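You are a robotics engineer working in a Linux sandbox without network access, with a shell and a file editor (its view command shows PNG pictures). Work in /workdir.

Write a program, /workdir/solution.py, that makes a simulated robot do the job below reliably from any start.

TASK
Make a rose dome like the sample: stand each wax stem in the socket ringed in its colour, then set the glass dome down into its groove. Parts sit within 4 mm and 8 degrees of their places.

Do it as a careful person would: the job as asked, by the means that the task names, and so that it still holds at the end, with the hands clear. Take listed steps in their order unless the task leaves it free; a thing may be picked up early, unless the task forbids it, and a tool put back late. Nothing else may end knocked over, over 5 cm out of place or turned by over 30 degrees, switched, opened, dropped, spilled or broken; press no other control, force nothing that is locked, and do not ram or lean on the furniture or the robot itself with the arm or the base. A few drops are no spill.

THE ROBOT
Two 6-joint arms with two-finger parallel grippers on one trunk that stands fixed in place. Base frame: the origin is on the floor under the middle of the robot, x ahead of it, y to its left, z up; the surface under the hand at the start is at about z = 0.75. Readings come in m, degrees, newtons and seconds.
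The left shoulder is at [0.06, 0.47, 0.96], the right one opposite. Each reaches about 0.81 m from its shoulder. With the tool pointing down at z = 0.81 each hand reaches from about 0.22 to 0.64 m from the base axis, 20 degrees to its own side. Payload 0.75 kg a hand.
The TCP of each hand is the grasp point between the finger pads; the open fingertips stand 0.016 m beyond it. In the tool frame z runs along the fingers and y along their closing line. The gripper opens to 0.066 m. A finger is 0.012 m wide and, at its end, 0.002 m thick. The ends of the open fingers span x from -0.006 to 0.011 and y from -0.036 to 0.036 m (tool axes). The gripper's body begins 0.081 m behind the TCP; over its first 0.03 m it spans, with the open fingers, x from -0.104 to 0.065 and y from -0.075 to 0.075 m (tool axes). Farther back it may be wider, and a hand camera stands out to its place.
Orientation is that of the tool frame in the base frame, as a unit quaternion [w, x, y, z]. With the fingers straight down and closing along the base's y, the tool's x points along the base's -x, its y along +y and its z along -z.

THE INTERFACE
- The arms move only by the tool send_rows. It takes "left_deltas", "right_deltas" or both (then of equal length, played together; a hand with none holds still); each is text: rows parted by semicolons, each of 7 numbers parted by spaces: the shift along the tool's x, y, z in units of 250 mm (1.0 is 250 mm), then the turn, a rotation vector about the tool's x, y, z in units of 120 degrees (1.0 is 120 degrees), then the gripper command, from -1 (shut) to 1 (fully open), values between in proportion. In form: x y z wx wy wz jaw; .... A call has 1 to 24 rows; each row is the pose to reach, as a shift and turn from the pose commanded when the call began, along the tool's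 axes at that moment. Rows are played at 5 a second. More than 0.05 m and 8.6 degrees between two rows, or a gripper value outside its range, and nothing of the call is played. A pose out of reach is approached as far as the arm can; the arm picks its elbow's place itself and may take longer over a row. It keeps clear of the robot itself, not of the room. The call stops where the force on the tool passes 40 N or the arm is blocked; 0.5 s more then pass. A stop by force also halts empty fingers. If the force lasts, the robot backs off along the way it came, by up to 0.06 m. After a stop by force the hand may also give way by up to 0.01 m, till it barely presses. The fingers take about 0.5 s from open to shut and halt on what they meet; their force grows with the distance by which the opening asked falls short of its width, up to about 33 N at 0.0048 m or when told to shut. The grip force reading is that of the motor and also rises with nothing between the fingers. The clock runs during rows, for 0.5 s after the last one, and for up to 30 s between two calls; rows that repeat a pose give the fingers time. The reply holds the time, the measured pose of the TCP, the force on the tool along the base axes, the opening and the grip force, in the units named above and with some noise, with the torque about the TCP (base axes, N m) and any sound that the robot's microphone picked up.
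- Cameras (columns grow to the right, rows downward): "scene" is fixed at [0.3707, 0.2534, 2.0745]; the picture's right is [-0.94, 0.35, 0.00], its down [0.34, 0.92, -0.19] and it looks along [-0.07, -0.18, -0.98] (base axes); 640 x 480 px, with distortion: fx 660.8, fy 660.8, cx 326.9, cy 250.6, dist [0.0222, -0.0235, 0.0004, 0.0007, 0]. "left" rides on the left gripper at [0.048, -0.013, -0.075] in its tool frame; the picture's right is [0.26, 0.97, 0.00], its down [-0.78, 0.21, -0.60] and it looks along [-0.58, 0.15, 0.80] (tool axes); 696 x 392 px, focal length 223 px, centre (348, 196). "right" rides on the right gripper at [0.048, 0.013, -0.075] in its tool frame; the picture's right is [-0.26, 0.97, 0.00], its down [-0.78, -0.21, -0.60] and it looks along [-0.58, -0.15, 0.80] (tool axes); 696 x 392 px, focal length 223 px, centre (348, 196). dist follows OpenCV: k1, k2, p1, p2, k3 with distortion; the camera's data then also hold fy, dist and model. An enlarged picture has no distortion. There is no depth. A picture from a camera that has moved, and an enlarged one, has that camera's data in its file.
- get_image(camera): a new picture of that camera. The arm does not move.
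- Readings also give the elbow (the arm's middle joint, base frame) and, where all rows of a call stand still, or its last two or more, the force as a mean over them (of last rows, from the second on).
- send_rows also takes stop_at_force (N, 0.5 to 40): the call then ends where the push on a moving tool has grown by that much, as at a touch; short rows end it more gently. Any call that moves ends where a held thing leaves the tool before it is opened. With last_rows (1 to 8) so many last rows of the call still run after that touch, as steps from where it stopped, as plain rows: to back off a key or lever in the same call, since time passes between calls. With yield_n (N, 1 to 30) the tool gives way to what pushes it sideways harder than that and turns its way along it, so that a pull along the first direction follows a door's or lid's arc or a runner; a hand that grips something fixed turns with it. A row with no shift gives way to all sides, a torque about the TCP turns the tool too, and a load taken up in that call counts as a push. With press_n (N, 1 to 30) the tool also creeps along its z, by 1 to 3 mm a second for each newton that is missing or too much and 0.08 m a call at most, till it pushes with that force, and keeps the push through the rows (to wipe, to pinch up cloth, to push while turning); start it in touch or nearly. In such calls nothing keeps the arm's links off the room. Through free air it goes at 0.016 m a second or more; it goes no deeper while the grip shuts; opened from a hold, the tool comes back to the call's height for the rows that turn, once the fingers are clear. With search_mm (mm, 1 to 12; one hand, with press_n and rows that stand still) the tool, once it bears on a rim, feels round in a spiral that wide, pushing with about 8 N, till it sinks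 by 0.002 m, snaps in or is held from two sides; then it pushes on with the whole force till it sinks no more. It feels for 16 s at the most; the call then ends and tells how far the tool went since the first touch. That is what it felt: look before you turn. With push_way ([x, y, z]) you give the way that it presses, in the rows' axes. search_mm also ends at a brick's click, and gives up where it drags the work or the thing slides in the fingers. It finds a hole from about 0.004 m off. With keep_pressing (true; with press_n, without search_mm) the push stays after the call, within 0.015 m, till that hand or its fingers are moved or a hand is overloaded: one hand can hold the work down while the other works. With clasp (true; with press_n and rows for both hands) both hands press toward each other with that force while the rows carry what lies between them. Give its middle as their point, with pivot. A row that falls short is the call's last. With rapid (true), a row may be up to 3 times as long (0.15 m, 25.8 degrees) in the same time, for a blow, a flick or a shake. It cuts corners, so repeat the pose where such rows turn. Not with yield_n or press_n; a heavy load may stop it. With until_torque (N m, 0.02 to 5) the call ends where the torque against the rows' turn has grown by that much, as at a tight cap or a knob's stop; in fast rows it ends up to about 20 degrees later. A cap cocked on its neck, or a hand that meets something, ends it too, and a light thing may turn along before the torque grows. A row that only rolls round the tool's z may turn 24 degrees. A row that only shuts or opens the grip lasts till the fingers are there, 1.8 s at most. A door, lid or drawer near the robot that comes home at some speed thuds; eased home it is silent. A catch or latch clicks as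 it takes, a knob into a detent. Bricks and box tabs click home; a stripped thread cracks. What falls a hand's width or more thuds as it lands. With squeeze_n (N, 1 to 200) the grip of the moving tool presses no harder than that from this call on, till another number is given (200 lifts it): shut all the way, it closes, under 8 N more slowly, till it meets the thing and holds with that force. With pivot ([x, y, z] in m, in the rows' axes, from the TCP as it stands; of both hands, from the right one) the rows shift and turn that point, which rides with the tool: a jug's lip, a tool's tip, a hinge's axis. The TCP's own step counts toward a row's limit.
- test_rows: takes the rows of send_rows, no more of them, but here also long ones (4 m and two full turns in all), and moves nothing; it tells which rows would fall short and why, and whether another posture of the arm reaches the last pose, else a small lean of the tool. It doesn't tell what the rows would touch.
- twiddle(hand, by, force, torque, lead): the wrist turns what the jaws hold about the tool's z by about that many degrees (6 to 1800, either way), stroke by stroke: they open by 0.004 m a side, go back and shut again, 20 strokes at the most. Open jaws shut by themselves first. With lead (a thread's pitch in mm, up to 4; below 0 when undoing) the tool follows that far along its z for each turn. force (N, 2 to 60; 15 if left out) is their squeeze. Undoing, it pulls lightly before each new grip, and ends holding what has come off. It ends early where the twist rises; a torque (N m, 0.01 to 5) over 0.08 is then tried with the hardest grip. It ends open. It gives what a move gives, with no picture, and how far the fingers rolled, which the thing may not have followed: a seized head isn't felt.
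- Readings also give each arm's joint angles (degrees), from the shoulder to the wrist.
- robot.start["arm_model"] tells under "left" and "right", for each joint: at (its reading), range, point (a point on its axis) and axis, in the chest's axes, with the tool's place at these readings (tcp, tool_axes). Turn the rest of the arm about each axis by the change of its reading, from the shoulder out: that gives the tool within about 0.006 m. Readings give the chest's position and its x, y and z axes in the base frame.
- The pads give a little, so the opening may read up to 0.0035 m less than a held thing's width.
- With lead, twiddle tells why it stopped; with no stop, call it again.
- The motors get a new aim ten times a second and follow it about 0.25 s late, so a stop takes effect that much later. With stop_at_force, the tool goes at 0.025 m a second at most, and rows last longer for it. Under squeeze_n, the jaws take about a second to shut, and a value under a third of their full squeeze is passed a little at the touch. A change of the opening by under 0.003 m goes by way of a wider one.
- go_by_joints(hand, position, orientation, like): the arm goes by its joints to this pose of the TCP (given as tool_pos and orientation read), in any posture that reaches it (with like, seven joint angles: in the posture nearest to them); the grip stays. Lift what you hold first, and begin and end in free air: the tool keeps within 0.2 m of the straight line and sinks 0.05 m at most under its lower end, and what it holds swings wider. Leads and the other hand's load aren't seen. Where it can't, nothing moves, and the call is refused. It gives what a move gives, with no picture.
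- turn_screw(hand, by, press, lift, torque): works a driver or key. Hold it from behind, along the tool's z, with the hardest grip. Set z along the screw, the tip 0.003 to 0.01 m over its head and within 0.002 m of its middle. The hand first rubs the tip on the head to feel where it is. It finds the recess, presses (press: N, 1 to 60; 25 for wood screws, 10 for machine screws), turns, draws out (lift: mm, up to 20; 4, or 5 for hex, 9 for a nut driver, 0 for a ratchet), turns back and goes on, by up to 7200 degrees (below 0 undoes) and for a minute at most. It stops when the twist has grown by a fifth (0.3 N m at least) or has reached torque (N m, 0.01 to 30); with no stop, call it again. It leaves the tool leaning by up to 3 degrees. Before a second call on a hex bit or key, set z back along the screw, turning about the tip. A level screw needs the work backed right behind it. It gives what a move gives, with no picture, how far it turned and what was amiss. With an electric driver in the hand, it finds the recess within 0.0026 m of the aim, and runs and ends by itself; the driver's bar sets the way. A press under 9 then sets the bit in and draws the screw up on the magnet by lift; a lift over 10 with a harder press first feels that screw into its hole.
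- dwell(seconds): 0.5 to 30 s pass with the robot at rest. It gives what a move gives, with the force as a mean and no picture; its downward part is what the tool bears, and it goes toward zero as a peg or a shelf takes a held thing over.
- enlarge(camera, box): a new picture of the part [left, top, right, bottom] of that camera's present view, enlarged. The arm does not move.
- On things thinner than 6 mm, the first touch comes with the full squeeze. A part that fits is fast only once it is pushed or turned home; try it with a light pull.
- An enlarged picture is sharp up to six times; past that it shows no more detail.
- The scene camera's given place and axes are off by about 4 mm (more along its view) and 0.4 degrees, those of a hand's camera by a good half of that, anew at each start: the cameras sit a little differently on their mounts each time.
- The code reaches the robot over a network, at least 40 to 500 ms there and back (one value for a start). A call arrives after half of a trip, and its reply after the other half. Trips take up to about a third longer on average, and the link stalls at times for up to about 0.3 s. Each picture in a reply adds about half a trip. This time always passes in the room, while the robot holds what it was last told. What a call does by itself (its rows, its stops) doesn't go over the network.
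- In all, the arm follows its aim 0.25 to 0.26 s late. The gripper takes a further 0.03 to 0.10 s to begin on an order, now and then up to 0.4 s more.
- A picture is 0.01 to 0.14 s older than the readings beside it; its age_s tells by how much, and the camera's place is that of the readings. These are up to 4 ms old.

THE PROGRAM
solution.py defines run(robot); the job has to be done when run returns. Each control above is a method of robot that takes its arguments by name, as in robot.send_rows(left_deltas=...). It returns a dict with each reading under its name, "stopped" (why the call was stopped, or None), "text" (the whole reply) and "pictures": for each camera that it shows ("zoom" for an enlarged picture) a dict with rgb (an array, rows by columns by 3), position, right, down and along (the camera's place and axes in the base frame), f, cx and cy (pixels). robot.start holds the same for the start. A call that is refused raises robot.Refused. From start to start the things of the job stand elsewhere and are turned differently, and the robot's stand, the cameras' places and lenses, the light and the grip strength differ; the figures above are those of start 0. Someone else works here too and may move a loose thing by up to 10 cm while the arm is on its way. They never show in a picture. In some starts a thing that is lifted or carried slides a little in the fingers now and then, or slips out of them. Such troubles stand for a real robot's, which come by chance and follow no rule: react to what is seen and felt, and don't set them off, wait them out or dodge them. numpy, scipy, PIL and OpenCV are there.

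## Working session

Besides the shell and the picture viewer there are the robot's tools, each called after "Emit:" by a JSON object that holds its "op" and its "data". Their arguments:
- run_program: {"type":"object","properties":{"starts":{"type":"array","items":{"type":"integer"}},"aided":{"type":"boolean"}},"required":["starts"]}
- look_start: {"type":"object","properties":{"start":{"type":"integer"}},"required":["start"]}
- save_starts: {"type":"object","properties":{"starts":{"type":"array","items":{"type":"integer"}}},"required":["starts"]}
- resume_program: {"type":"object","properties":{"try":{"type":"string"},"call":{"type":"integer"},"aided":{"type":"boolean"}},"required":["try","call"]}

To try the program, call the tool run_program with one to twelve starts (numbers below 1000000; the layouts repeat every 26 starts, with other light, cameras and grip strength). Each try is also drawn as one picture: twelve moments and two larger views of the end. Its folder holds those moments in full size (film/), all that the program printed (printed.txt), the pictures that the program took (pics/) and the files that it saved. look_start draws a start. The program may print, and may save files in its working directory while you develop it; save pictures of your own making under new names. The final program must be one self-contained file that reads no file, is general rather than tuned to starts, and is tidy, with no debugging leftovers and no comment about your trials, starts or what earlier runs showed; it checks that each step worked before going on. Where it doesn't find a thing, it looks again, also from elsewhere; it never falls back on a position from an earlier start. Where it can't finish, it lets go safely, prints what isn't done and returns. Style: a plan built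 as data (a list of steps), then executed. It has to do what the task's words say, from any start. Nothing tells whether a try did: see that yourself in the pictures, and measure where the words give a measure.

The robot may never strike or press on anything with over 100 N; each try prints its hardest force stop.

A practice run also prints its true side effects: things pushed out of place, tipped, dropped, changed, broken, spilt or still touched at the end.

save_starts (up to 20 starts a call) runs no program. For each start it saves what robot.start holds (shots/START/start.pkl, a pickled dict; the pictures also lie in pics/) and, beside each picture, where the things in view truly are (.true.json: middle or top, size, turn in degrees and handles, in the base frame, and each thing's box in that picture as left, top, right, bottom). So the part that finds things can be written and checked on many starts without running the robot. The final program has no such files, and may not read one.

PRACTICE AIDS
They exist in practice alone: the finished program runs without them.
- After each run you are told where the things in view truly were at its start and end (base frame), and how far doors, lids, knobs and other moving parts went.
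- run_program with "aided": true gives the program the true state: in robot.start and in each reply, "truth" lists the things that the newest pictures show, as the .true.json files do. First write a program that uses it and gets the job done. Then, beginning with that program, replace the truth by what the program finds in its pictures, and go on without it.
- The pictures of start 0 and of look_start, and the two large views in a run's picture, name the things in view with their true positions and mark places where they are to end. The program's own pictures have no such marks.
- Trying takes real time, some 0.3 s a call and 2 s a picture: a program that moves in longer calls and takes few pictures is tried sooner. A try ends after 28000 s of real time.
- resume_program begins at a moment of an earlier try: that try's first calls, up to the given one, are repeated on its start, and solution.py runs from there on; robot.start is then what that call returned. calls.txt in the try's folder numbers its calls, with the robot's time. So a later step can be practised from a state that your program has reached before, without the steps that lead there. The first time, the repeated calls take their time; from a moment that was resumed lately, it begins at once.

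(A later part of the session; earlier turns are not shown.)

Emit:
{"op": "run_program", "data": {"starts": [100,101,102,103,104,105,106,107,108,109,110,111], "aided": false}}

```text
start 100: the program ran to its end; ended at 1316 s after 903 calls; force stops 0; side effects: none; picture: runs/026_start100/film.png
truly, at the start (base frame, m): yellow wax rose stem middle [0.325, 0.342, 0.759], turned 80.0 degrees; pink wax rose stem middle [0.531, 0.113, 0.759], turned -16.0 degrees; red wax rose stem middle [0.266, 0.2, 0.759], turned -158.0 degrees; green leaf sprig middle [0.27, 0.018, 0.756], turned -2.0 degrees; green leaf sprig middle [0.483, 0.328, 0.756], turned -107.0 degrees; green leaf sprig middle [0.332, -0.119, 0.756], turned -149.0 degrees; glass dome middle [0.488, -0.176, 0.833], turned -97.0 degrees; drying block middle [0.36, 0.175, 0.762], turned -90.0 degrees; walnut plinth middle [0.395, -0.02, 0.764], turned -90.0 degrees; warming plate middle [0.688, 0.263, 0.804], turned -88.0 degrees; finished sample middle [0.389, -0.365, 0.838], turned -90.0 degrees; grey petal veiner middle [0.704, 0.485, 0.764], turned -83.0 degrees
truly, at the end (base frame, m): yellow wax rose stem middle [0.384, 0.004, 0.795], turned -12.0 degrees; pink wax rose stem middle [0.386, -0.029, 0.806], turned 4.0 degrees; red wax rose stem middle [0.414, -0.008, 0.817], turned 65.0 degrees; green leaf sprig middle [0.407, 0.01, 0.791], turned -78.0 degrees; green leaf sprig middle [0.37, -0.012, 0.791], turned 27.0 degrees; green leaf sprig middle [0.412, -0.032, 0.791], turned 36.0 degrees; glass dome middle [0.395, -0.011, 0.843], turned -97.0 degrees; finished sample middle [0.389, -0.365, 0.838], turned -90.0 degrees
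truly, parts that move: fan button slides from 0 (shut) to 2 (open) mm: -0 at the start, -0 to -0 on the way, -0 at the end; fan rotor turns from 0 (shut) to 360 (open) degrees: 0 at the start, 0 to 0 on the way, 0 at the end; dial turns from 0 (shut) to 355 (open) degrees: 0 at the start, 0 to 0 on the way, 0 at the end; wick case lid turns from 0 (shut) to 125 (open) degrees: -0 at the start, -0 to -0 on the way, -0 at the end; sprung tweezer leaf turns from 0 (shut) to 6 (open) degrees: -0 at the start, -0 to -0 on the way, -0 at the end
Setback while trying to stand the red rose in its socket: it does not show in its socket from here.
Setback while trying to stand the yellow rose in its socket: it does not show in its socket from here.
The rose dome is finished.

start 101: the program ran to its end; ended at 1044 s after 716 calls; force stops 2, the hardest at 40 N; side effects: none; picture: runs/026_start101/film.png
truly, at the start (base frame, m): yellow wax rose stem middle [0.52, 0.179, 0.773], turned 113.0 degrees; pink wax rose stem middle [0.581, 0.111, 0.759], turned -48.0 degrees; red wax rose stem middle [0.545, 0.321, 0.759], turned 131.0 degrees; green leaf sprig middle [0.344, 0.057, 0.756], turned 13.0 degrees; green leaf sprig middle [0.341, 0.156, 0.758], turned 30.0 degrees; green leaf sprig middle [0.638, 0.031, 0.756], turned -132.0 degrees; glass dome middle [0.543, -0.217, 0.833], turned -125.0 degrees; walnut plinth middle [0.495, -0.02, 0.764], turned -90.0 degrees; drying block middle [0.459, 0.143, 0.762], turned -90.0 degrees; finished sample middle [0.489, -0.365, 0.838], turned -90.0 degrees; warming plate cord middle [0.699, -0.24, 0.757]
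truly, at the end (base frame, m): yellow wax rose stem middle [0.486, -0.003, 0.795], turned -171.0 degrees; pink wax rose stem middle [0.486, -0.037, 0.806], turned 55.0 degrees; red wax rose stem middle [0.514, -0.021, 0.817], turned 105.0 degrees; green leaf sprig middle [0.511, 0.001, 0.791], turned -69.0 degrees; green leaf sprig middle [0.508, -0.045, 0.791], turned -112.0 degrees; green leaf sprig middle [0.47, -0.017, 0.791], turned 48.0 degrees; glass dome middle [0.496, -0.02, 0.843], turned -121.0 degrees
truly, parts that move: fan button slides from 0 (shut) to 2 (open) mm: -0 at the start, -0 to -0 on the way, -0 at the end; fan rotor turns from 0 (shut) to 360 (open) degrees: 0 at the start, 0 to 0 on the way, 0 at the end; dial turns from 0 (shut) to 355 (open) degrees: 0 at the start, 0 to 0 on the way, 0 at the end; top drawer unit drawer slides from 0 (shut) to 535 (open) mm: 0 at the start, 0 to 0 on the way, 0 at the end; sprung tweezer leaf turns from 0 (shut) to 6 (open) degrees: -0 at the start, -0 to -0 on the way, -0 at the end; hot plate knob turns from 0 (shut) to 240 (open) degrees: 0 at the start, 0 to 0 on the way, 0 at the end
Setback while trying to stand the front sprig in its socket: the left arm was stopped (left hand): the force on the tool passed its limit at 40 N (the readings are from after the stop); the commanded pose is now the measured one.
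Setback while trying to stand the front sprig in its socket: the left arm was stopped (left hand): the force on the tool passed its limit at 40 N (the readings are from after the stop); the commanded pose is now the measured one.
The rose dome is finished.

start 102: the program ran to its end; ended at 1187 s after 773 calls; force stops 0; side effects: none; picture: runs/026_start102/film.png
truly, at the start (base frame, m): yellow wax rose stem middle [0.583, 0.39, 0.759], turned -179.0 degrees; pink wax rose stem middle [0.391, 0.351, 0.759], turned 82.0 degrees; red wax rose stem middle [0.411, -0.146, 0.759], turned 7.0 degrees; green leaf sprig middle [0.371, -0.032, 0.756], turned 31.0 degrees; green leaf sprig middle [0.633, 0.141, 0.756], turned -179.0 degrees; green leaf sprig middle [0.388, 0.086, 0.756], turned -151.0 degrees; glass dome middle [0.537, -0.139, 0.833], turned -45.0 degrees; drying block middle [0.46, 0.225, 0.762], turned -90.0 degrees; walnut plinth middle [0.495, 0.03, 0.764], turned -90.0 degrees; finished sample middle [0.489, -0.315, 0.838], turned -90.0 degrees; warming plate cord middle [0.699, -0.19, 0.757]
truly, at the end (base frame, m): yellow wax rose stem middle [0.486, 0.045, 0.795], turned 42.0 degrees; pink wax rose stem middle [0.484, 0.011, 0.806], turned -132.0 degrees; red wax rose stem middle [0.516, 0.026, 0.817], turned -41.0 degrees; green leaf sprig middle [0.511, 0.05, 0.791], turned -49.0 degrees; green leaf sprig middle [0.468, 0.027, 0.791], turned -117.0 degrees; green leaf sprig middle [0.509, 0.003, 0.791], turned -85.0 degrees; glass dome middle [0.496, 0.028, 0.843], turned -25.0 degrees
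truly, parts that move: fan button slides from 0 (shut) to 2 (open) mm: -0 at the start, -0 to -0 on the way, -0 at the end; fan rotor turns from 0 (shut) to 360 (open) degrees: 0 at the start, 0 to 0 on the way, 0 at the end; dial turns from 0 (shut) to 355 (open) degrees: 0 at the start, 0 to 0 on the way, 0 at the end; top drawer unit drawer slides from 0 (shut) to 535 (open) mm: 0 at the start, 0 to 0 on the way, 0 at the end; middle drawer unit drawer slides from 0 (shut) to 535 (open) mm: 0 at the start, 0 to 0 on the way, 0 at the end; sprung tweezer leaf turns from 0 (shut) to 6 (open) degrees: -0 at the start, -0 to -0 on the way, -0 at the end; wick case lid turns from 0 (shut) to 125 (open) degrees: -0 at the start, -0 to -0 on the way, -0 at the end
Setback while trying to stand the pink rose in its socket: the left arm was stopped (left hand): the held thing left the tool; the commanded pose is now the measured one.
The rose dome is finished.

start 103: the program ran to its end; ended at 1105 s after 723 calls; force stops 0; side effects: none; picture: runs/026_start103/film.png
truly, at the start (base frame, m): yellow wax rose stem middle [0.308, 0.291, 0.759], turned 131.0 degrees; pink wax rose stem middle [0.329, 0.374, 0.759], turned 58.0 degrees; red wax rose stem middle [0.299, -0.011, 0.759], turned -177.0 degrees; green leaf sprig middle [0.247, -0.024, 0.756], turned -18.0 degrees; green leaf sprig middle [0.496, 0.089, 0.756], turned 175.0 degrees; green leaf sprig middle [0.51, 0.01, 0.756], turned -8.0 degrees; glass dome middle [0.37, -0.218, 0.833], turned -43.0 degrees; walnut plinth middle [0.395, -0.02, 0.764], turned -90.0 degrees; drying block middle [0.36, 0.175, 0.762], turned -90.0 degrees; finished sample middle [0.389, -0.365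, 0.838], turned -90.0 degrees; warming plate cord middle [0.599, -0.24, 0.757]
truly, at the end (base frame, m): yellow wax rose stem middle [0.386, -0.003, 0.795], turned 42.0 degrees; pink wax rose stem middle [0.385, -0.037, 0.806], turned 26.0 degrees; red wax rose stem middle [0.417, -0.019, 0.817], turned 61.0 degrees; green leaf sprig middle [0.41, 0.002, 0.791], turned -47.0 degrees; green leaf sprig middle [0.407, -0.045, 0.791], turned -139.0 degrees; green leaf sprig middle [0.37, -0.02, 0.791], turned 21.0 degrees; glass dome middle [0.396, -0.021, 0.843], turned -44.0 degrees; finished sample middle [0.389, -0.365, 0.838], turned -90.0 degrees
truly, parts that move: fan rotor turns from 0 (shut) to 360 (open) degrees: 0 at the start, 0 to 0 on the way, 0 at the end; dial turns from 0 (shut) to 355 (open) degrees: 0 at the start, 0 to 0 on the way, 0 at the end; fan button slides from 0 (shut) to 2 (open) mm: -0 at the start, -0 to -0 on the way, -0 at the end; wick case lid turns from 0 (shut) to 125 (open) degrees: -0 at the start, -0 to -0 on the way, -0 at the end; hot plate knob turns from 0 (shut) to 240 (open) degrees: 0 at the start, 0 to 0 on the way, 0 at the end; sprung tweezer leaf turns from 0 (shut) to 6 (open) degrees: -0 at the start, -0 to -0 on the way, -0 at the end
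The rose dome is finished.

start 104: the program ran to its end; ended at 1117 s after 717 calls; force stops 0; side effects: none; picture: runs/026_start104/film.png
truly, at the start (base frame, m): yellow wax rose stem middle [0.356, -0.127, 0.759], turned -51.0 degrees; pink wax rose stem middle [0.541, 0.234, 0.759], turned -103.0 degrees; red wax rose stem middle [0.315, 0.259, 0.758], turned -53.0 degrees; green leaf sprig middle [0.308, 0.124, 0.756], turned -14.0 degrees; green leaf sprig middle [0.334, -0.032, 0.756], turned -17.0 degrees; green leaf sprig middle [0.345, 0.019, 0.756], turned 133.0 degrees; glass dome middle [0.491, -0.17, 0.833], turned 146.0 degrees; drying block middle [0.41, 0.175, 0.762], turned -90.0 degrees; walnut plinth middle [0.445, -0.02, 0.764], turned -90.0 degrees; finished sample middle [0.439, -0.365, 0.838], turned -90.0 degrees; warming plate cord middle [0.649, -0.24, 0.757]
truly, at the end (base frame, m): yellow wax rose stem middle [0.435, -0.003, 0.795], turned -54.0 degrees; pink wax rose stem middle [0.436, -0.037, 0.806], turned 24.0 degrees; red wax rose stem middle [0.465, -0.018, 0.817], turned 110.0 degrees; green leaf sprig middle [0.46, -0.043, 0.791], turned 15.0 degrees; green leaf sprig middle [0.418, -0.018, 0.791], turned 87.0 degrees; green leaf sprig middle [0.461, 0.004, 0.791], turned 21.0 degrees; glass dome middle [0.445, -0.019, 0.843], turned 146.0 degrees; finished sample middle [0.439, -0.365, 0.838], turned -90.0 degrees
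truly, parts that move: fan button slides from 0 (shut) to 2 (open) mm: -0 at the start, -0 to -0 on the way, -0 at the end; fan rotor turns from 0 (shut) to 360 (open) degrees: 0 at the start, 0 to 0 on the way, 0 at the end; dial turns from 0 (shut) to 355 (open) degrees: 0 at the start, 0 to 0 on the way, 0 at the end; top drawer unit drawer slides from 0 (shut) to 535 (open) mm: 0 at the start, 0 to 0 on the way, 0 at the end; sprung tweezer leaf turns from 0 (shut) to 6 (open) degrees: -0 at the start, -0 to -0 on the way, -0 at the end; wick case lid turns from 0 (shut) to 125 (open) degrees: -0 at the start, -0 to -0 on the way, -0 at the end
The rose dome is finished.

start 105: the program ran to its end; ended at 1266 s after 788 calls; force stops 0; side effects: none; picture: runs/026_start105/film.png
truly, at the start (base frame, m): yellow wax rose stem middle [0.458, 0.083, 0.759], turned -1.0 degrees; pink wax rose stem middle [0.281, 0.015, 0.759], turned -67.0 degrees; red wax rose stem middle [0.525, 0.021, 0.759], turned 15.0 degrees; green leaf sprig middle [0.261, 0.15, 0.756], turned -38.0 degrees; green leaf sprig middle [0.459, 0.136, 0.756], turned 138.0 degrees; green leaf sprig middle [0.435, 0.362, 0.756], turned 152.0 degrees; glass dome middle [0.491, -0.226, 0.833], turned -95.0 degrees; drying block middle [0.36, 0.175, 0.762], turned -90.0 degrees; finished sample middle [0.389, -0.365, 0.838], turned -90.0 degrees; walnut plinth middle [0.395, -0.02, 0.764], turned -90.0 degrees
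truly, at the end (base frame, m): yellow wax rose stem middle [0.386, -0.003, 0.795], turned 134.0 degrees; pink wax rose stem middle [0.384, -0.038, 0.806], turned 28.0 degrees; red wax rose stem middle [0.413, -0.022, 0.817], turned -32.0 degrees; green leaf sprig middle [0.37, -0.02, 0.791], turned 18.0 degrees; green leaf sprig middle [0.411, 0.003, 0.791], turned 39.0 degrees; green leaf sprig middle [0.409, -0.046, 0.791], turned -56.0 degrees; glass dome middle [0.395, -0.021, 0.843], turned -95.0 degrees; finished sample middle [0.389, -0.365, 0.838], turned -90.0 degrees
truly, parts that move: fan button slides from 0 (shut) to 2 (open) mm: -0 at the start, -0 to -0 on the way, -0 at the end; fan rotor turns from 0 (shut) to 360 (open) degrees: 0 at the start, 0 to 0 on the way, 0 at the end; sprung tweezer leaf turns from 0 (shut) to 6 (open) degrees: -0 at the start, -0 to -0 on the way, -0 at the end; hot plate knob turns from 0 (shut) to 240 (open) degrees: 0 at the start, 0 to 0 on the way, 0 at the end; dial turns from 0 (shut) to 355 (open) degrees: 0 at the start, 0 to 0 on the way, 0 at the end; top drawer unit drawer slides from 0 (shut) to 535 (open) mm: 0 at the start, 0 to 0 on the way, 0 at the end; wick case lid turns from 0 (shut) to 125 (open) degrees: -0 at the start, -0 to -0 on the way, -0 at the end
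Setback while trying to stand the red rose in its socket: it does not show in its socket from here.
The rose dome is finished.

start 106: the program ran to its end; ended at 1058 s after 696 calls; force stops 0; side effects: none; picture: runs/026_start106/film.png
truly, at the start (base frame, m): yellow wax rose stem middle [0.428, 0.423, 0.759], turned 109.0 degrees; pink wax rose stem middle [0.546, 0.33, 0.759], turned 17.0 degrees; red wax rose stem middle [0.591, 0.387, 0.759], turned -110.0 degrees; green leaf sprig middle [0.607, 0.183, 0.756], turned -172.0 degrees; green leaf sprig middle [0.34, 0.248, 0.756], turned 5.0 degrees; green leaf sprig middle [0.601, 0.254, 0.756], turned 96.0 degrees; glass dome middle [0.465, -0.086, 0.833], turned -143.0 degrees; walnut plinth middle [0.495, 0.08, 0.764], turned -90.0 degrees; drying block middle [0.46, 0.275, 0.762], turned -90.0 degrees; finished sample middle [0.489, -0.265, 0.838], turned -90.0 degrees
truly, at the end (base frame, m): yellow wax rose stem middle [0.486, 0.097, 0.795], turned 16.0 degrees; pink wax rose stem middle [0.486, 0.061, 0.806], turned -66.0 degrees; red wax rose stem middle [0.517, 0.082, 0.817], turned 95.0 degrees; green leaf sprig middle [0.468, 0.078, 0.791], turned -116.0 degrees; green leaf sprig middle [0.508, 0.055, 0.791], turned -122.0 degrees; green leaf sprig middle [0.509, 0.102, 0.791], turned -80.0 degrees; glass dome middle [0.496, 0.08, 0.843], turned -142.0 degrees
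truly, parts that move: fan button slides from 0 (shut) to 2 (open) mm: -0 at the start, -0 to -0 on the way, -0 at the end; fan rotor turns from 0 (shut) to 360 (open) degrees: 0 at the start, 0 to 0 on the way, 0 at the end; top drawer unit drawer slides from 0 (shut) to 535 (open) mm: 0 at the start, 0 to 0 on the way, 0 at the end; sprung tweezer leaf turns from 0 (shut) to 6 (open) degrees: -0 at the start, -0 to -0 on the way, -0 at the end; dial turns from 0 (shut) to 355 (open) degrees: 0 at the start, 0 to 0 on the way, 0 at the end
Setback while trying to stand the yellow rose in its socket: it does not show in its socket from here.
The rose dome is finished.

start 107: the program ran to its end; ended at 1263 s after 829 calls; force stops 0; side effects: none; picture: runs/026_start107/film.png
truly, at the start (base frame, m): yellow wax rose stem middle [0.292, 0.279, 0.773], turned -89.0 degrees; pink wax rose stem middle [0.256, -0.1, 0.759], turned -168.0 degrees; red wax rose stem middle [0.532, 0.109, 0.759], turned -12.0 degrees; green leaf sprig middle [0.269, 0.032, 0.756], turned 77.0 degrees; green leaf sprig middle [0.469, 0.094, 0.756], turned 145.0 degrees; green leaf sprig middle [0.284, -0.02, 0.756], turned -82.0 degrees; glass dome middle [0.343, -0.219, 0.833], turned -85.0 degrees; walnut plinth middle [0.395, -0.02, 0.764], turned -90.0 degrees; drying block middle [0.328, 0.193, 0.762], turned -81.0 degrees; finished sample middle [0.389, -0.365, 0.838], turned -90.0 degrees; warming plate cord middle [0.599, -0.24, 0.757]; warming plate middle [0.688, 0.263, 0.804], turned -88.0 degrees
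truly, at the end (base frame, m): yellow wax rose stem middle [0.385, -0.004, 0.795], turned -48.0 degrees; pink wax rose stem middle [0.385, -0.036, 0.806], turned 110.0 degrees; red wax rose stem middle [0.413, -0.02, 0.817], turned -132.0 degrees; green leaf sprig middle [0.406, 0.003, 0.791], turned -171.0 degrees; green leaf sprig middle [0.41, -0.044, 0.791], turned -27.0 degrees; green leaf sprig middle [0.37, -0.02, 0.791], turned 17.0 degrees; glass dome middle [0.395, -0.02, 0.843], turned -85.0 degrees; finished sample middle [0.389, -0.365, 0.838], turned -90.0 degrees
truly, parts that move: fan button slides from 0 (shut) to 2 (open) mm: -0 at the start, -0 to -0 on the way, -0 at the end; fan rotor turns from 0 (shut) to 360 (open) degrees: 0 at the start, 0 to 0 on the way, 0 at the end; hot plate knob turns from 0 (shut) to 240 (open) degrees: 0 at the start, 0 to 0 on the way, 0 at the end; dial turns from 0 (shut) to 355 (open) degrees: 0 at the start, 0 to 0 on the way, 0 at the end; wick case lid turns from 0 (shut) to 125 (open) degrees: -0 at the start, -0 to -0 on the way, -0 at the end; top drawer unit drawer slides from 0 (shut) to 535 (open) mm: 0 at the start, 0 to 0 on the way, 0 at the end; sprung tweezer leaf turns from 0 (shut) to 6 (open) degrees: -0 at the start, -0 to -0 on the way, -0 at the end
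Setback while trying to stand the yellow rose in its socket: it does not show in its socket from here.
The rose dome is finished.

start 108: the program ran to its end; ended at 1257 s after 750 calls; force stops 1, the hardest at 40 N; side effects: none; picture: runs/026_start108/film.png
truly, at the start (base frame, m): yellow wax rose stem middle [0.388, 0.029, 0.759], turned -78.0 degrees; pink wax rose stem middle [0.636, 0.133, 0.759], turned -24.0 degrees; red wax rose stem middle [0.589, -0.098, 0.759], turned 39.0 degrees; green leaf sprig middle [0.491, 0.112, 0.756], turned 105.0 degrees; green leaf sprig middle [0.605, 0.273, 0.756], turned -124.0 degrees; green leaf sprig middle [0.455, 0.374, 0.756], turned -11.0 degrees; glass dome middle [0.433, -0.171, 0.833], turned -41.0 degrees; drying block middle [0.46, 0.225, 0.762], turned -90.0 degrees; finished sample middle [0.489, -0.315, 0.838], turned -90.0 degrees; walnut plinth middle [0.495, 0.03, 0.764], turned -90.0 degrees; warming plate cord middle [0.699, -0.19, 0.757]
truly, at the end (base frame, m): yellow wax rose stem middle [0.485, 0.047, 0.795], turned 8.0 degrees; pink wax rose stem middle [0.484, 0.014, 0.806], turned 91.0 degrees; red wax rose stem middle [0.515, 0.031, 0.817], turned 79.0 degrees; green leaf sprig middle [0.508, 0.051, 0.791], turned -82.0 degrees; green leaf sprig middle [0.466, 0.028, 0.791], turned -111.0 degrees; green leaf sprig middle [0.508, 0.005, 0.791], turned -58.0 degrees; glass dome middle [0.494, 0.03, 0.843], turned -41.0 degrees
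truly, parts that move: fan button slides from 0 (shut) to 2 (open) mm: -0 at the start, -0 to -0 on the way, -0 at the end; fan rotor turns from 0 (shut) to 360 (open) degrees: 0 at the start, 0 to 0 on the way, 0 at the end; dial turns from 0 (shut) to 355 (open) degrees: 0 at the start, 0 to 0 on the way, 0 at the end; sprung tweezer leaf turns from 0 (shut) to 6 (open) degrees: -0 at the start, -0 to -0 on the way, -0 at the end; top drawer unit drawer slides from 0 (shut) to 535 (open) mm: 0 at the start, 0 to 0 on the way, 0 at the end; wick case lid turns from 0 (shut) to 125 (open) degrees: -0 at the start, -0 to -0 on the way, -0 at the end; hot plate knob turns from 0 (shut) to 240 (open) degrees: 0 at the start, 0 to 0 on the way, 0 at the end; red warming plate switch turns from -10 (shut) to 10 (open) degrees: -10 at the start, -10 to -10 on the way, -10 at the end
Setback while trying to stand the pink rose in its socket: the left arm was stopped (left hand): the force on the tool passed its limit at 40 N (the readings are from after the stop); the commanded pose is now the measured one.
The rose dome is finished.

start 109: the program ran to its end; ended at 1014 s after 635 calls; force stops 0; side effects: none; picture: runs/026_start109/film.png
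truly, at the start (base frame, m): yellow wax rose stem middle [0.412, 0.384, 0.759], turned -104.0 degrees; pink wax rose stem middle [0.508, 0.342, 0.759], turned 65.0 degrees; red wax rose stem middle [0.498, 0.206, 0.759], turned -143.0 degrees; green leaf sprig middle [0.331, 0.109, 0.756], turned 83.0 degrees; green leaf sprig middle [0.236, 0.169, 0.753], turned -20.0 degrees; green leaf sprig middle [0.295, -0.01, 0.756], turned -72.0 degrees; glass dome middle [0.398, -0.145, 0.833], turned 23.0 degrees; walnut plinth middle [0.395, 0.03, 0.764], turned -90.0 degrees; finished sample middle [0.389, -0.315, 0.838], turned -90.0 degrees; drying block middle [0.36, 0.225, 0.762], turned -90.0 degrees; warming plate cord middle [0.599, -0.19, 0.757]; warming plate middle [0.688, 0.313, 0.804], turned -88.0 degrees
truly, at the end (base frame, m): yellow wax rose stem middle [0.451, 0.311, 0.785], turned 126.0 degrees; pink wax rose stem middle [0.384, 0.011, 0.806], turned -180.0 degrees; red wax rose stem middle [0.417, 0.031, 0.817], turned 90.0 degrees; green leaf sprig middle [0.406, 0.054, 0.791], turned -180.0 degrees; green leaf sprig middle [0.408, 0.005, 0.791], turned -77.0 degrees; green leaf sprig middle [0.369, 0.029, 0.791], turned -40.0 degrees; glass dome middle [0.398, -0.145, 0.833], turned 23.0 degrees
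truly, parts that move: fan rotor turns from 0 (shut) to 360 (open) degrees: 0 at the start, 0 to 0 on the way, 0 at the end; dial turns from 0 (shut) to 355 (open) degrees: 0 at the start, 0 to 0 on the way, 0 at the end; wick case lid turns from 0 (shut) to 125 (open) degrees: -0 at the start, -0 to -0 on the way, -0 at the end; fan button slides from 0 (shut) to 2 (open) mm: -0 at the start, -0 to -0 on the way, -0 at the end; sprung tweezer leaf turns from 0 (shut) to 6 (open) degrees: -0 at the start, -0 to -0 on the way, -0 at the end; hot plate knob turns from 0 (shut) to 240 (open) degrees: 0 at the start, 0 to 0 on the way, 0 at the end
Setback while trying to stand the yellow rose in its socket: the left arm was stopped (left hand): the held thing left the tool; the commanded pose is now the measured one.
Setback while trying to stand the yellow rose in its socket: the yellow stem is not where it was seen.
Setback while trying to stand the yellow rose in its socket: the yellow stem is not where it was seen.
Setback while trying to stand the yellow rose in its socket: the yellow stem is not where it was seen.
Setback while trying to stand the yellow rose in its socket: the yellow stem is not where it was seen.
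Setback while trying to stand the yellow rose in its socket: the yellow stem is not where it was seen.
Not done: stand the yellow rose in its socket; check that all stems stand; set the dome down into its groove.

start 110: the program ran to its end; ended at 1152 s after 739 calls; force stops 0; side effects: none; picture: runs/026_start110/film.png
truly, at the start (base frame, m): yellow wax rose stem middle [0.245, 0.211, 0.759], turned 159.0 degrees; pink wax rose stem middle [0.279, 0.345, 0.759], turned 102.0 degrees; red wax rose stem middle [0.516, 0.163, 0.759], turned -80.0 degrees; green leaf sprig middle [0.454, 0.29, 0.756], turned 5.0 degrees; green leaf sprig middle [0.382, 0.313, 0.756], turned -72.0 degrees; green leaf sprig middle [0.551, 0.066, 0.756], turned -103.0 degrees; glass dome middle [0.374, -0.187, 0.833], turned -94.0 degrees; walnut plinth middle [0.395, -0.02, 0.764], turned -90.0 degrees; drying block middle [0.36, 0.175, 0.762], turned -90.0 degrees; finished sample middle [0.389, -0.365, 0.838], turned -90.0 degrees; warming plate cord middle [0.599, -0.24, 0.757]; warming plate middle [0.688, 0.263, 0.804], turned -88.0 degrees; blue hand fan middle [0.725, 0.047, 0.768], turned -74.0 degrees
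truly, at the end (base frame, m): yellow wax rose stem middle [0.258, 0.191, 0.785], turned -79.0 degrees; pink wax rose stem middle [0.385, -0.038, 0.806], turned 46.0 degrees; red wax rose stem middle [0.414, -0.021, 0.817], turned 38.0 degrees; green leaf sprig middle [0.409, 0.002, 0.791], turned -55.0 degrees; green leaf sprig middle [0.407, -0.045, 0.791], turned -110.0 degrees; green leaf sprig middle [0.366, -0.021, 0.791], turned -110.0 degrees; glass dome middle [0.374, -0.187, 0.833], turned -94.0 degrees; finished sample middle [0.389, -0.365, 0.838], turned -90.0 degrees
truly, parts that move: fan rotor turns from 0 (shut) to 360 (open) degrees: 0 at the start, 0 to 0 on the way, 0 at the end; dial turns from 0 (shut) to 355 (open) degrees: 0 at the start, 0 to 0 on the way, 0 at the end; fan button slides from 0 (shut) to 2 (open) mm: -0 at the start, -0 to -0 on the way, -0 at the end; wick case lid turns from 0 (shut) to 125 (open) degrees: -0 at the start, -0 to -0 on the way, -0 at the end; sprung tweezer leaf turns from 0 (shut) to 6 (open) degrees: -0 at the start, -0 to -0 on the way, -0 at the end; ring clamp screw turns from 0 (shut) to 360 (open) degrees: 0 at the start, 0 to 0 on the way, 0 at the end
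Setback while trying to stand the red rose in its socket: the red stem has shifted in the fingers.
Setback while trying to stand the red rose in its socket: the red stem has shifted in the fingers.
Setback while trying to stand the yellow rose in its socket: the left arm was stopped (left hand): the held thing left the tool; the commanded pose is now the measured one.
Setback while trying to stand the yellow rose in its socket: the yellow stem is not where it was seen.
Setback while trying to stand the yellow rose in its socket: the yellow stem is not where it was seen.
Setback while trying to stand the yellow rose in its socket: the yellow stem is not where it was seen.
Setback while trying to stand the yellow rose in its socket: the yellow stem is not where it was seen.
Setback while trying to stand the yellow rose in its socket: the yellow stem is not where it was seen.
Not done: stand the yellow rose in its socket; check that all stems stand; set the dome down into its groove.

start 111: the program ran to its end; ended at 1415 s after 819 calls; force stops 0; side effects: none; picture: runs/026_start111/film.png
truly, at the start (base frame, m): yellow wax rose stem middle [0.421, 0.24, 0.773], turned -101.0 degrees; pink wax rose stem middle [0.26, 0.207, 0.759], turned 163.0 degrees; red wax rose stem middle [0.272, -0.109, 0.759], turned 178.0 degrees; green leaf sprig middle [0.384, 0.07, 0.756], turned 132.0 degrees; green leaf sprig middle [0.519, 0.051, 0.756], turned 104.0 degrees; green leaf sprig middle [0.292, 0.014, 0.756], turned -5.0 degrees; glass dome middle [0.371, -0.195, 0.833], turned -34.0 degrees; drying block middle [0.36, 0.175, 0.762], turned -90.0 degrees; finished sample middle [0.389, -0.365, 0.838], turned -90.0 degrees; walnut plinth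 middle [0.395, -0.02, 0.764], turned -90.0 degrees; warming plate cord middle [0.599, -0.24, 0.757]
truly, at the end (base frame, m): yellow wax rose stem middle [0.386, -0.003, 0.795], turned 89.0 degrees; pink wax rose stem middle [0.386, -0.037, 0.806], turned 50.0 degrees; red wax rose stem middle [0.417, -0.02, 0.817], turned 80.0 degrees; green leaf sprig middle [0.367, -0.022, 0.791], turned -104.0 degrees; green leaf sprig middle [0.41, 0.002, 0.791], turned -58.0 degrees; green leaf sprig middle [0.409, -0.046, 0.791], turned -85.0 degrees; glass dome middle [0.395, -0.02, 0.843], turned -33.0 degrees; finished sample middle [0.389, -0.365, 0.838], turned -90.0 degrees
truly, parts that move: fan button slides from 0 (shut) to 2 (open) mm: -0 at the start, -0 to -0 on the way, -0 at the end; fan rotor turns from 0 (shut) to 360 (open) degrees: 0 at the start, 0 to 0 on the way, 0 at the end; dial turns from 0 (shut) to 355 (open) degrees: 0 at the start, 0 to 0 on the way, 0 at the end; top drawer unit drawer slides from 0 (shut) to 535 (open) mm: 0 at the start, 0 to 0 on the way, 0 at the end; hot plate knob turns from 0 (shut) to 240 (open) degrees: 0 at the start, 0 to 0 on the way, 0 at the end; wick case lid turns from 0 (shut) to 125 (open) degrees: -0 at the start, -0 to -0 on the way, -0 at the end; sprung tweezer leaf turns from 0 (shut) to 6 (open) degrees: -0 at the start, -0 to -0 on the way, -0 at the end
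Setback while trying to stand the yellow rose in its socket: the yellow stem has shifted in the fingers.
The rose dome is finished.
```

```bash
cd /workdir; ls; ls src dev; wc -l src/*; ls runs 2>/dev/null | tail -30
```

```text
dev
pics
runs
shots
solution.py
src
start0
dev:
a1.py
a2.py
a3.py
a3b.py
a4.py
a5.py
a6.py
a7.py
a8.py
a9.py
b1.py
b2.py
b3.py
base0.py
build.py
c1.py
c2.py
c3.py
c4.py
c5.py
cal.pkl
cal2.pkl
cal_data.py
cal_data2.py
cal_model.py
d1.py
ed.py
f1.py
f2.py
f3.py
f4.py
f5.py
f6.py
fake.py
g1.py
h1.py
h2.py
h3.py
h4.py
hook.py
ins.py
k1.py
k2.py
k3.py
k4.py
k5.py
k6.py
k7.py
lg.py
m.png
m1.png
mkresume.py
mont.py
moves.py
ov0.png
ov1.png
ov2.png
overview.py
picks.py
sets.pkl
sol.py
t.py
v.py
vv.py
x_cal.py
x_fric.py
x_one.py
x_ref.py
x_resume.py
x_settle.py
x_stop.py
x_survey.py

src:
10_geometry.py
20_arm.py
30_view.py
40_parts.py
50_survey.py
60_rig.py
70_grips.py
80_stems.py
90_plan.py
   123 src/10_geometry.py
   307 src/20_arm.py
   239 src/30_view.py
   305 src/40_parts.py
   113 src/50_survey.py
   341 src/60_rig.py
   397 src/70_grips.py
   389 src/80_stems.py
    76 src/90_plan.py
  2290 total
021_start46
021_start49
021_start50
022_start27
022_start32
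022_start38
022_start39
022_start40
022_start44
022_start48
022_start57
022_start69
022_start71
022_start73
022_start77
023_start43
024_start43
025_start43
026_start100
026_start101
026_start102
026_start103
026_start104
026_start105
026_start106
026_start107
026_start108
026_start109
026_start110
026_start111
```

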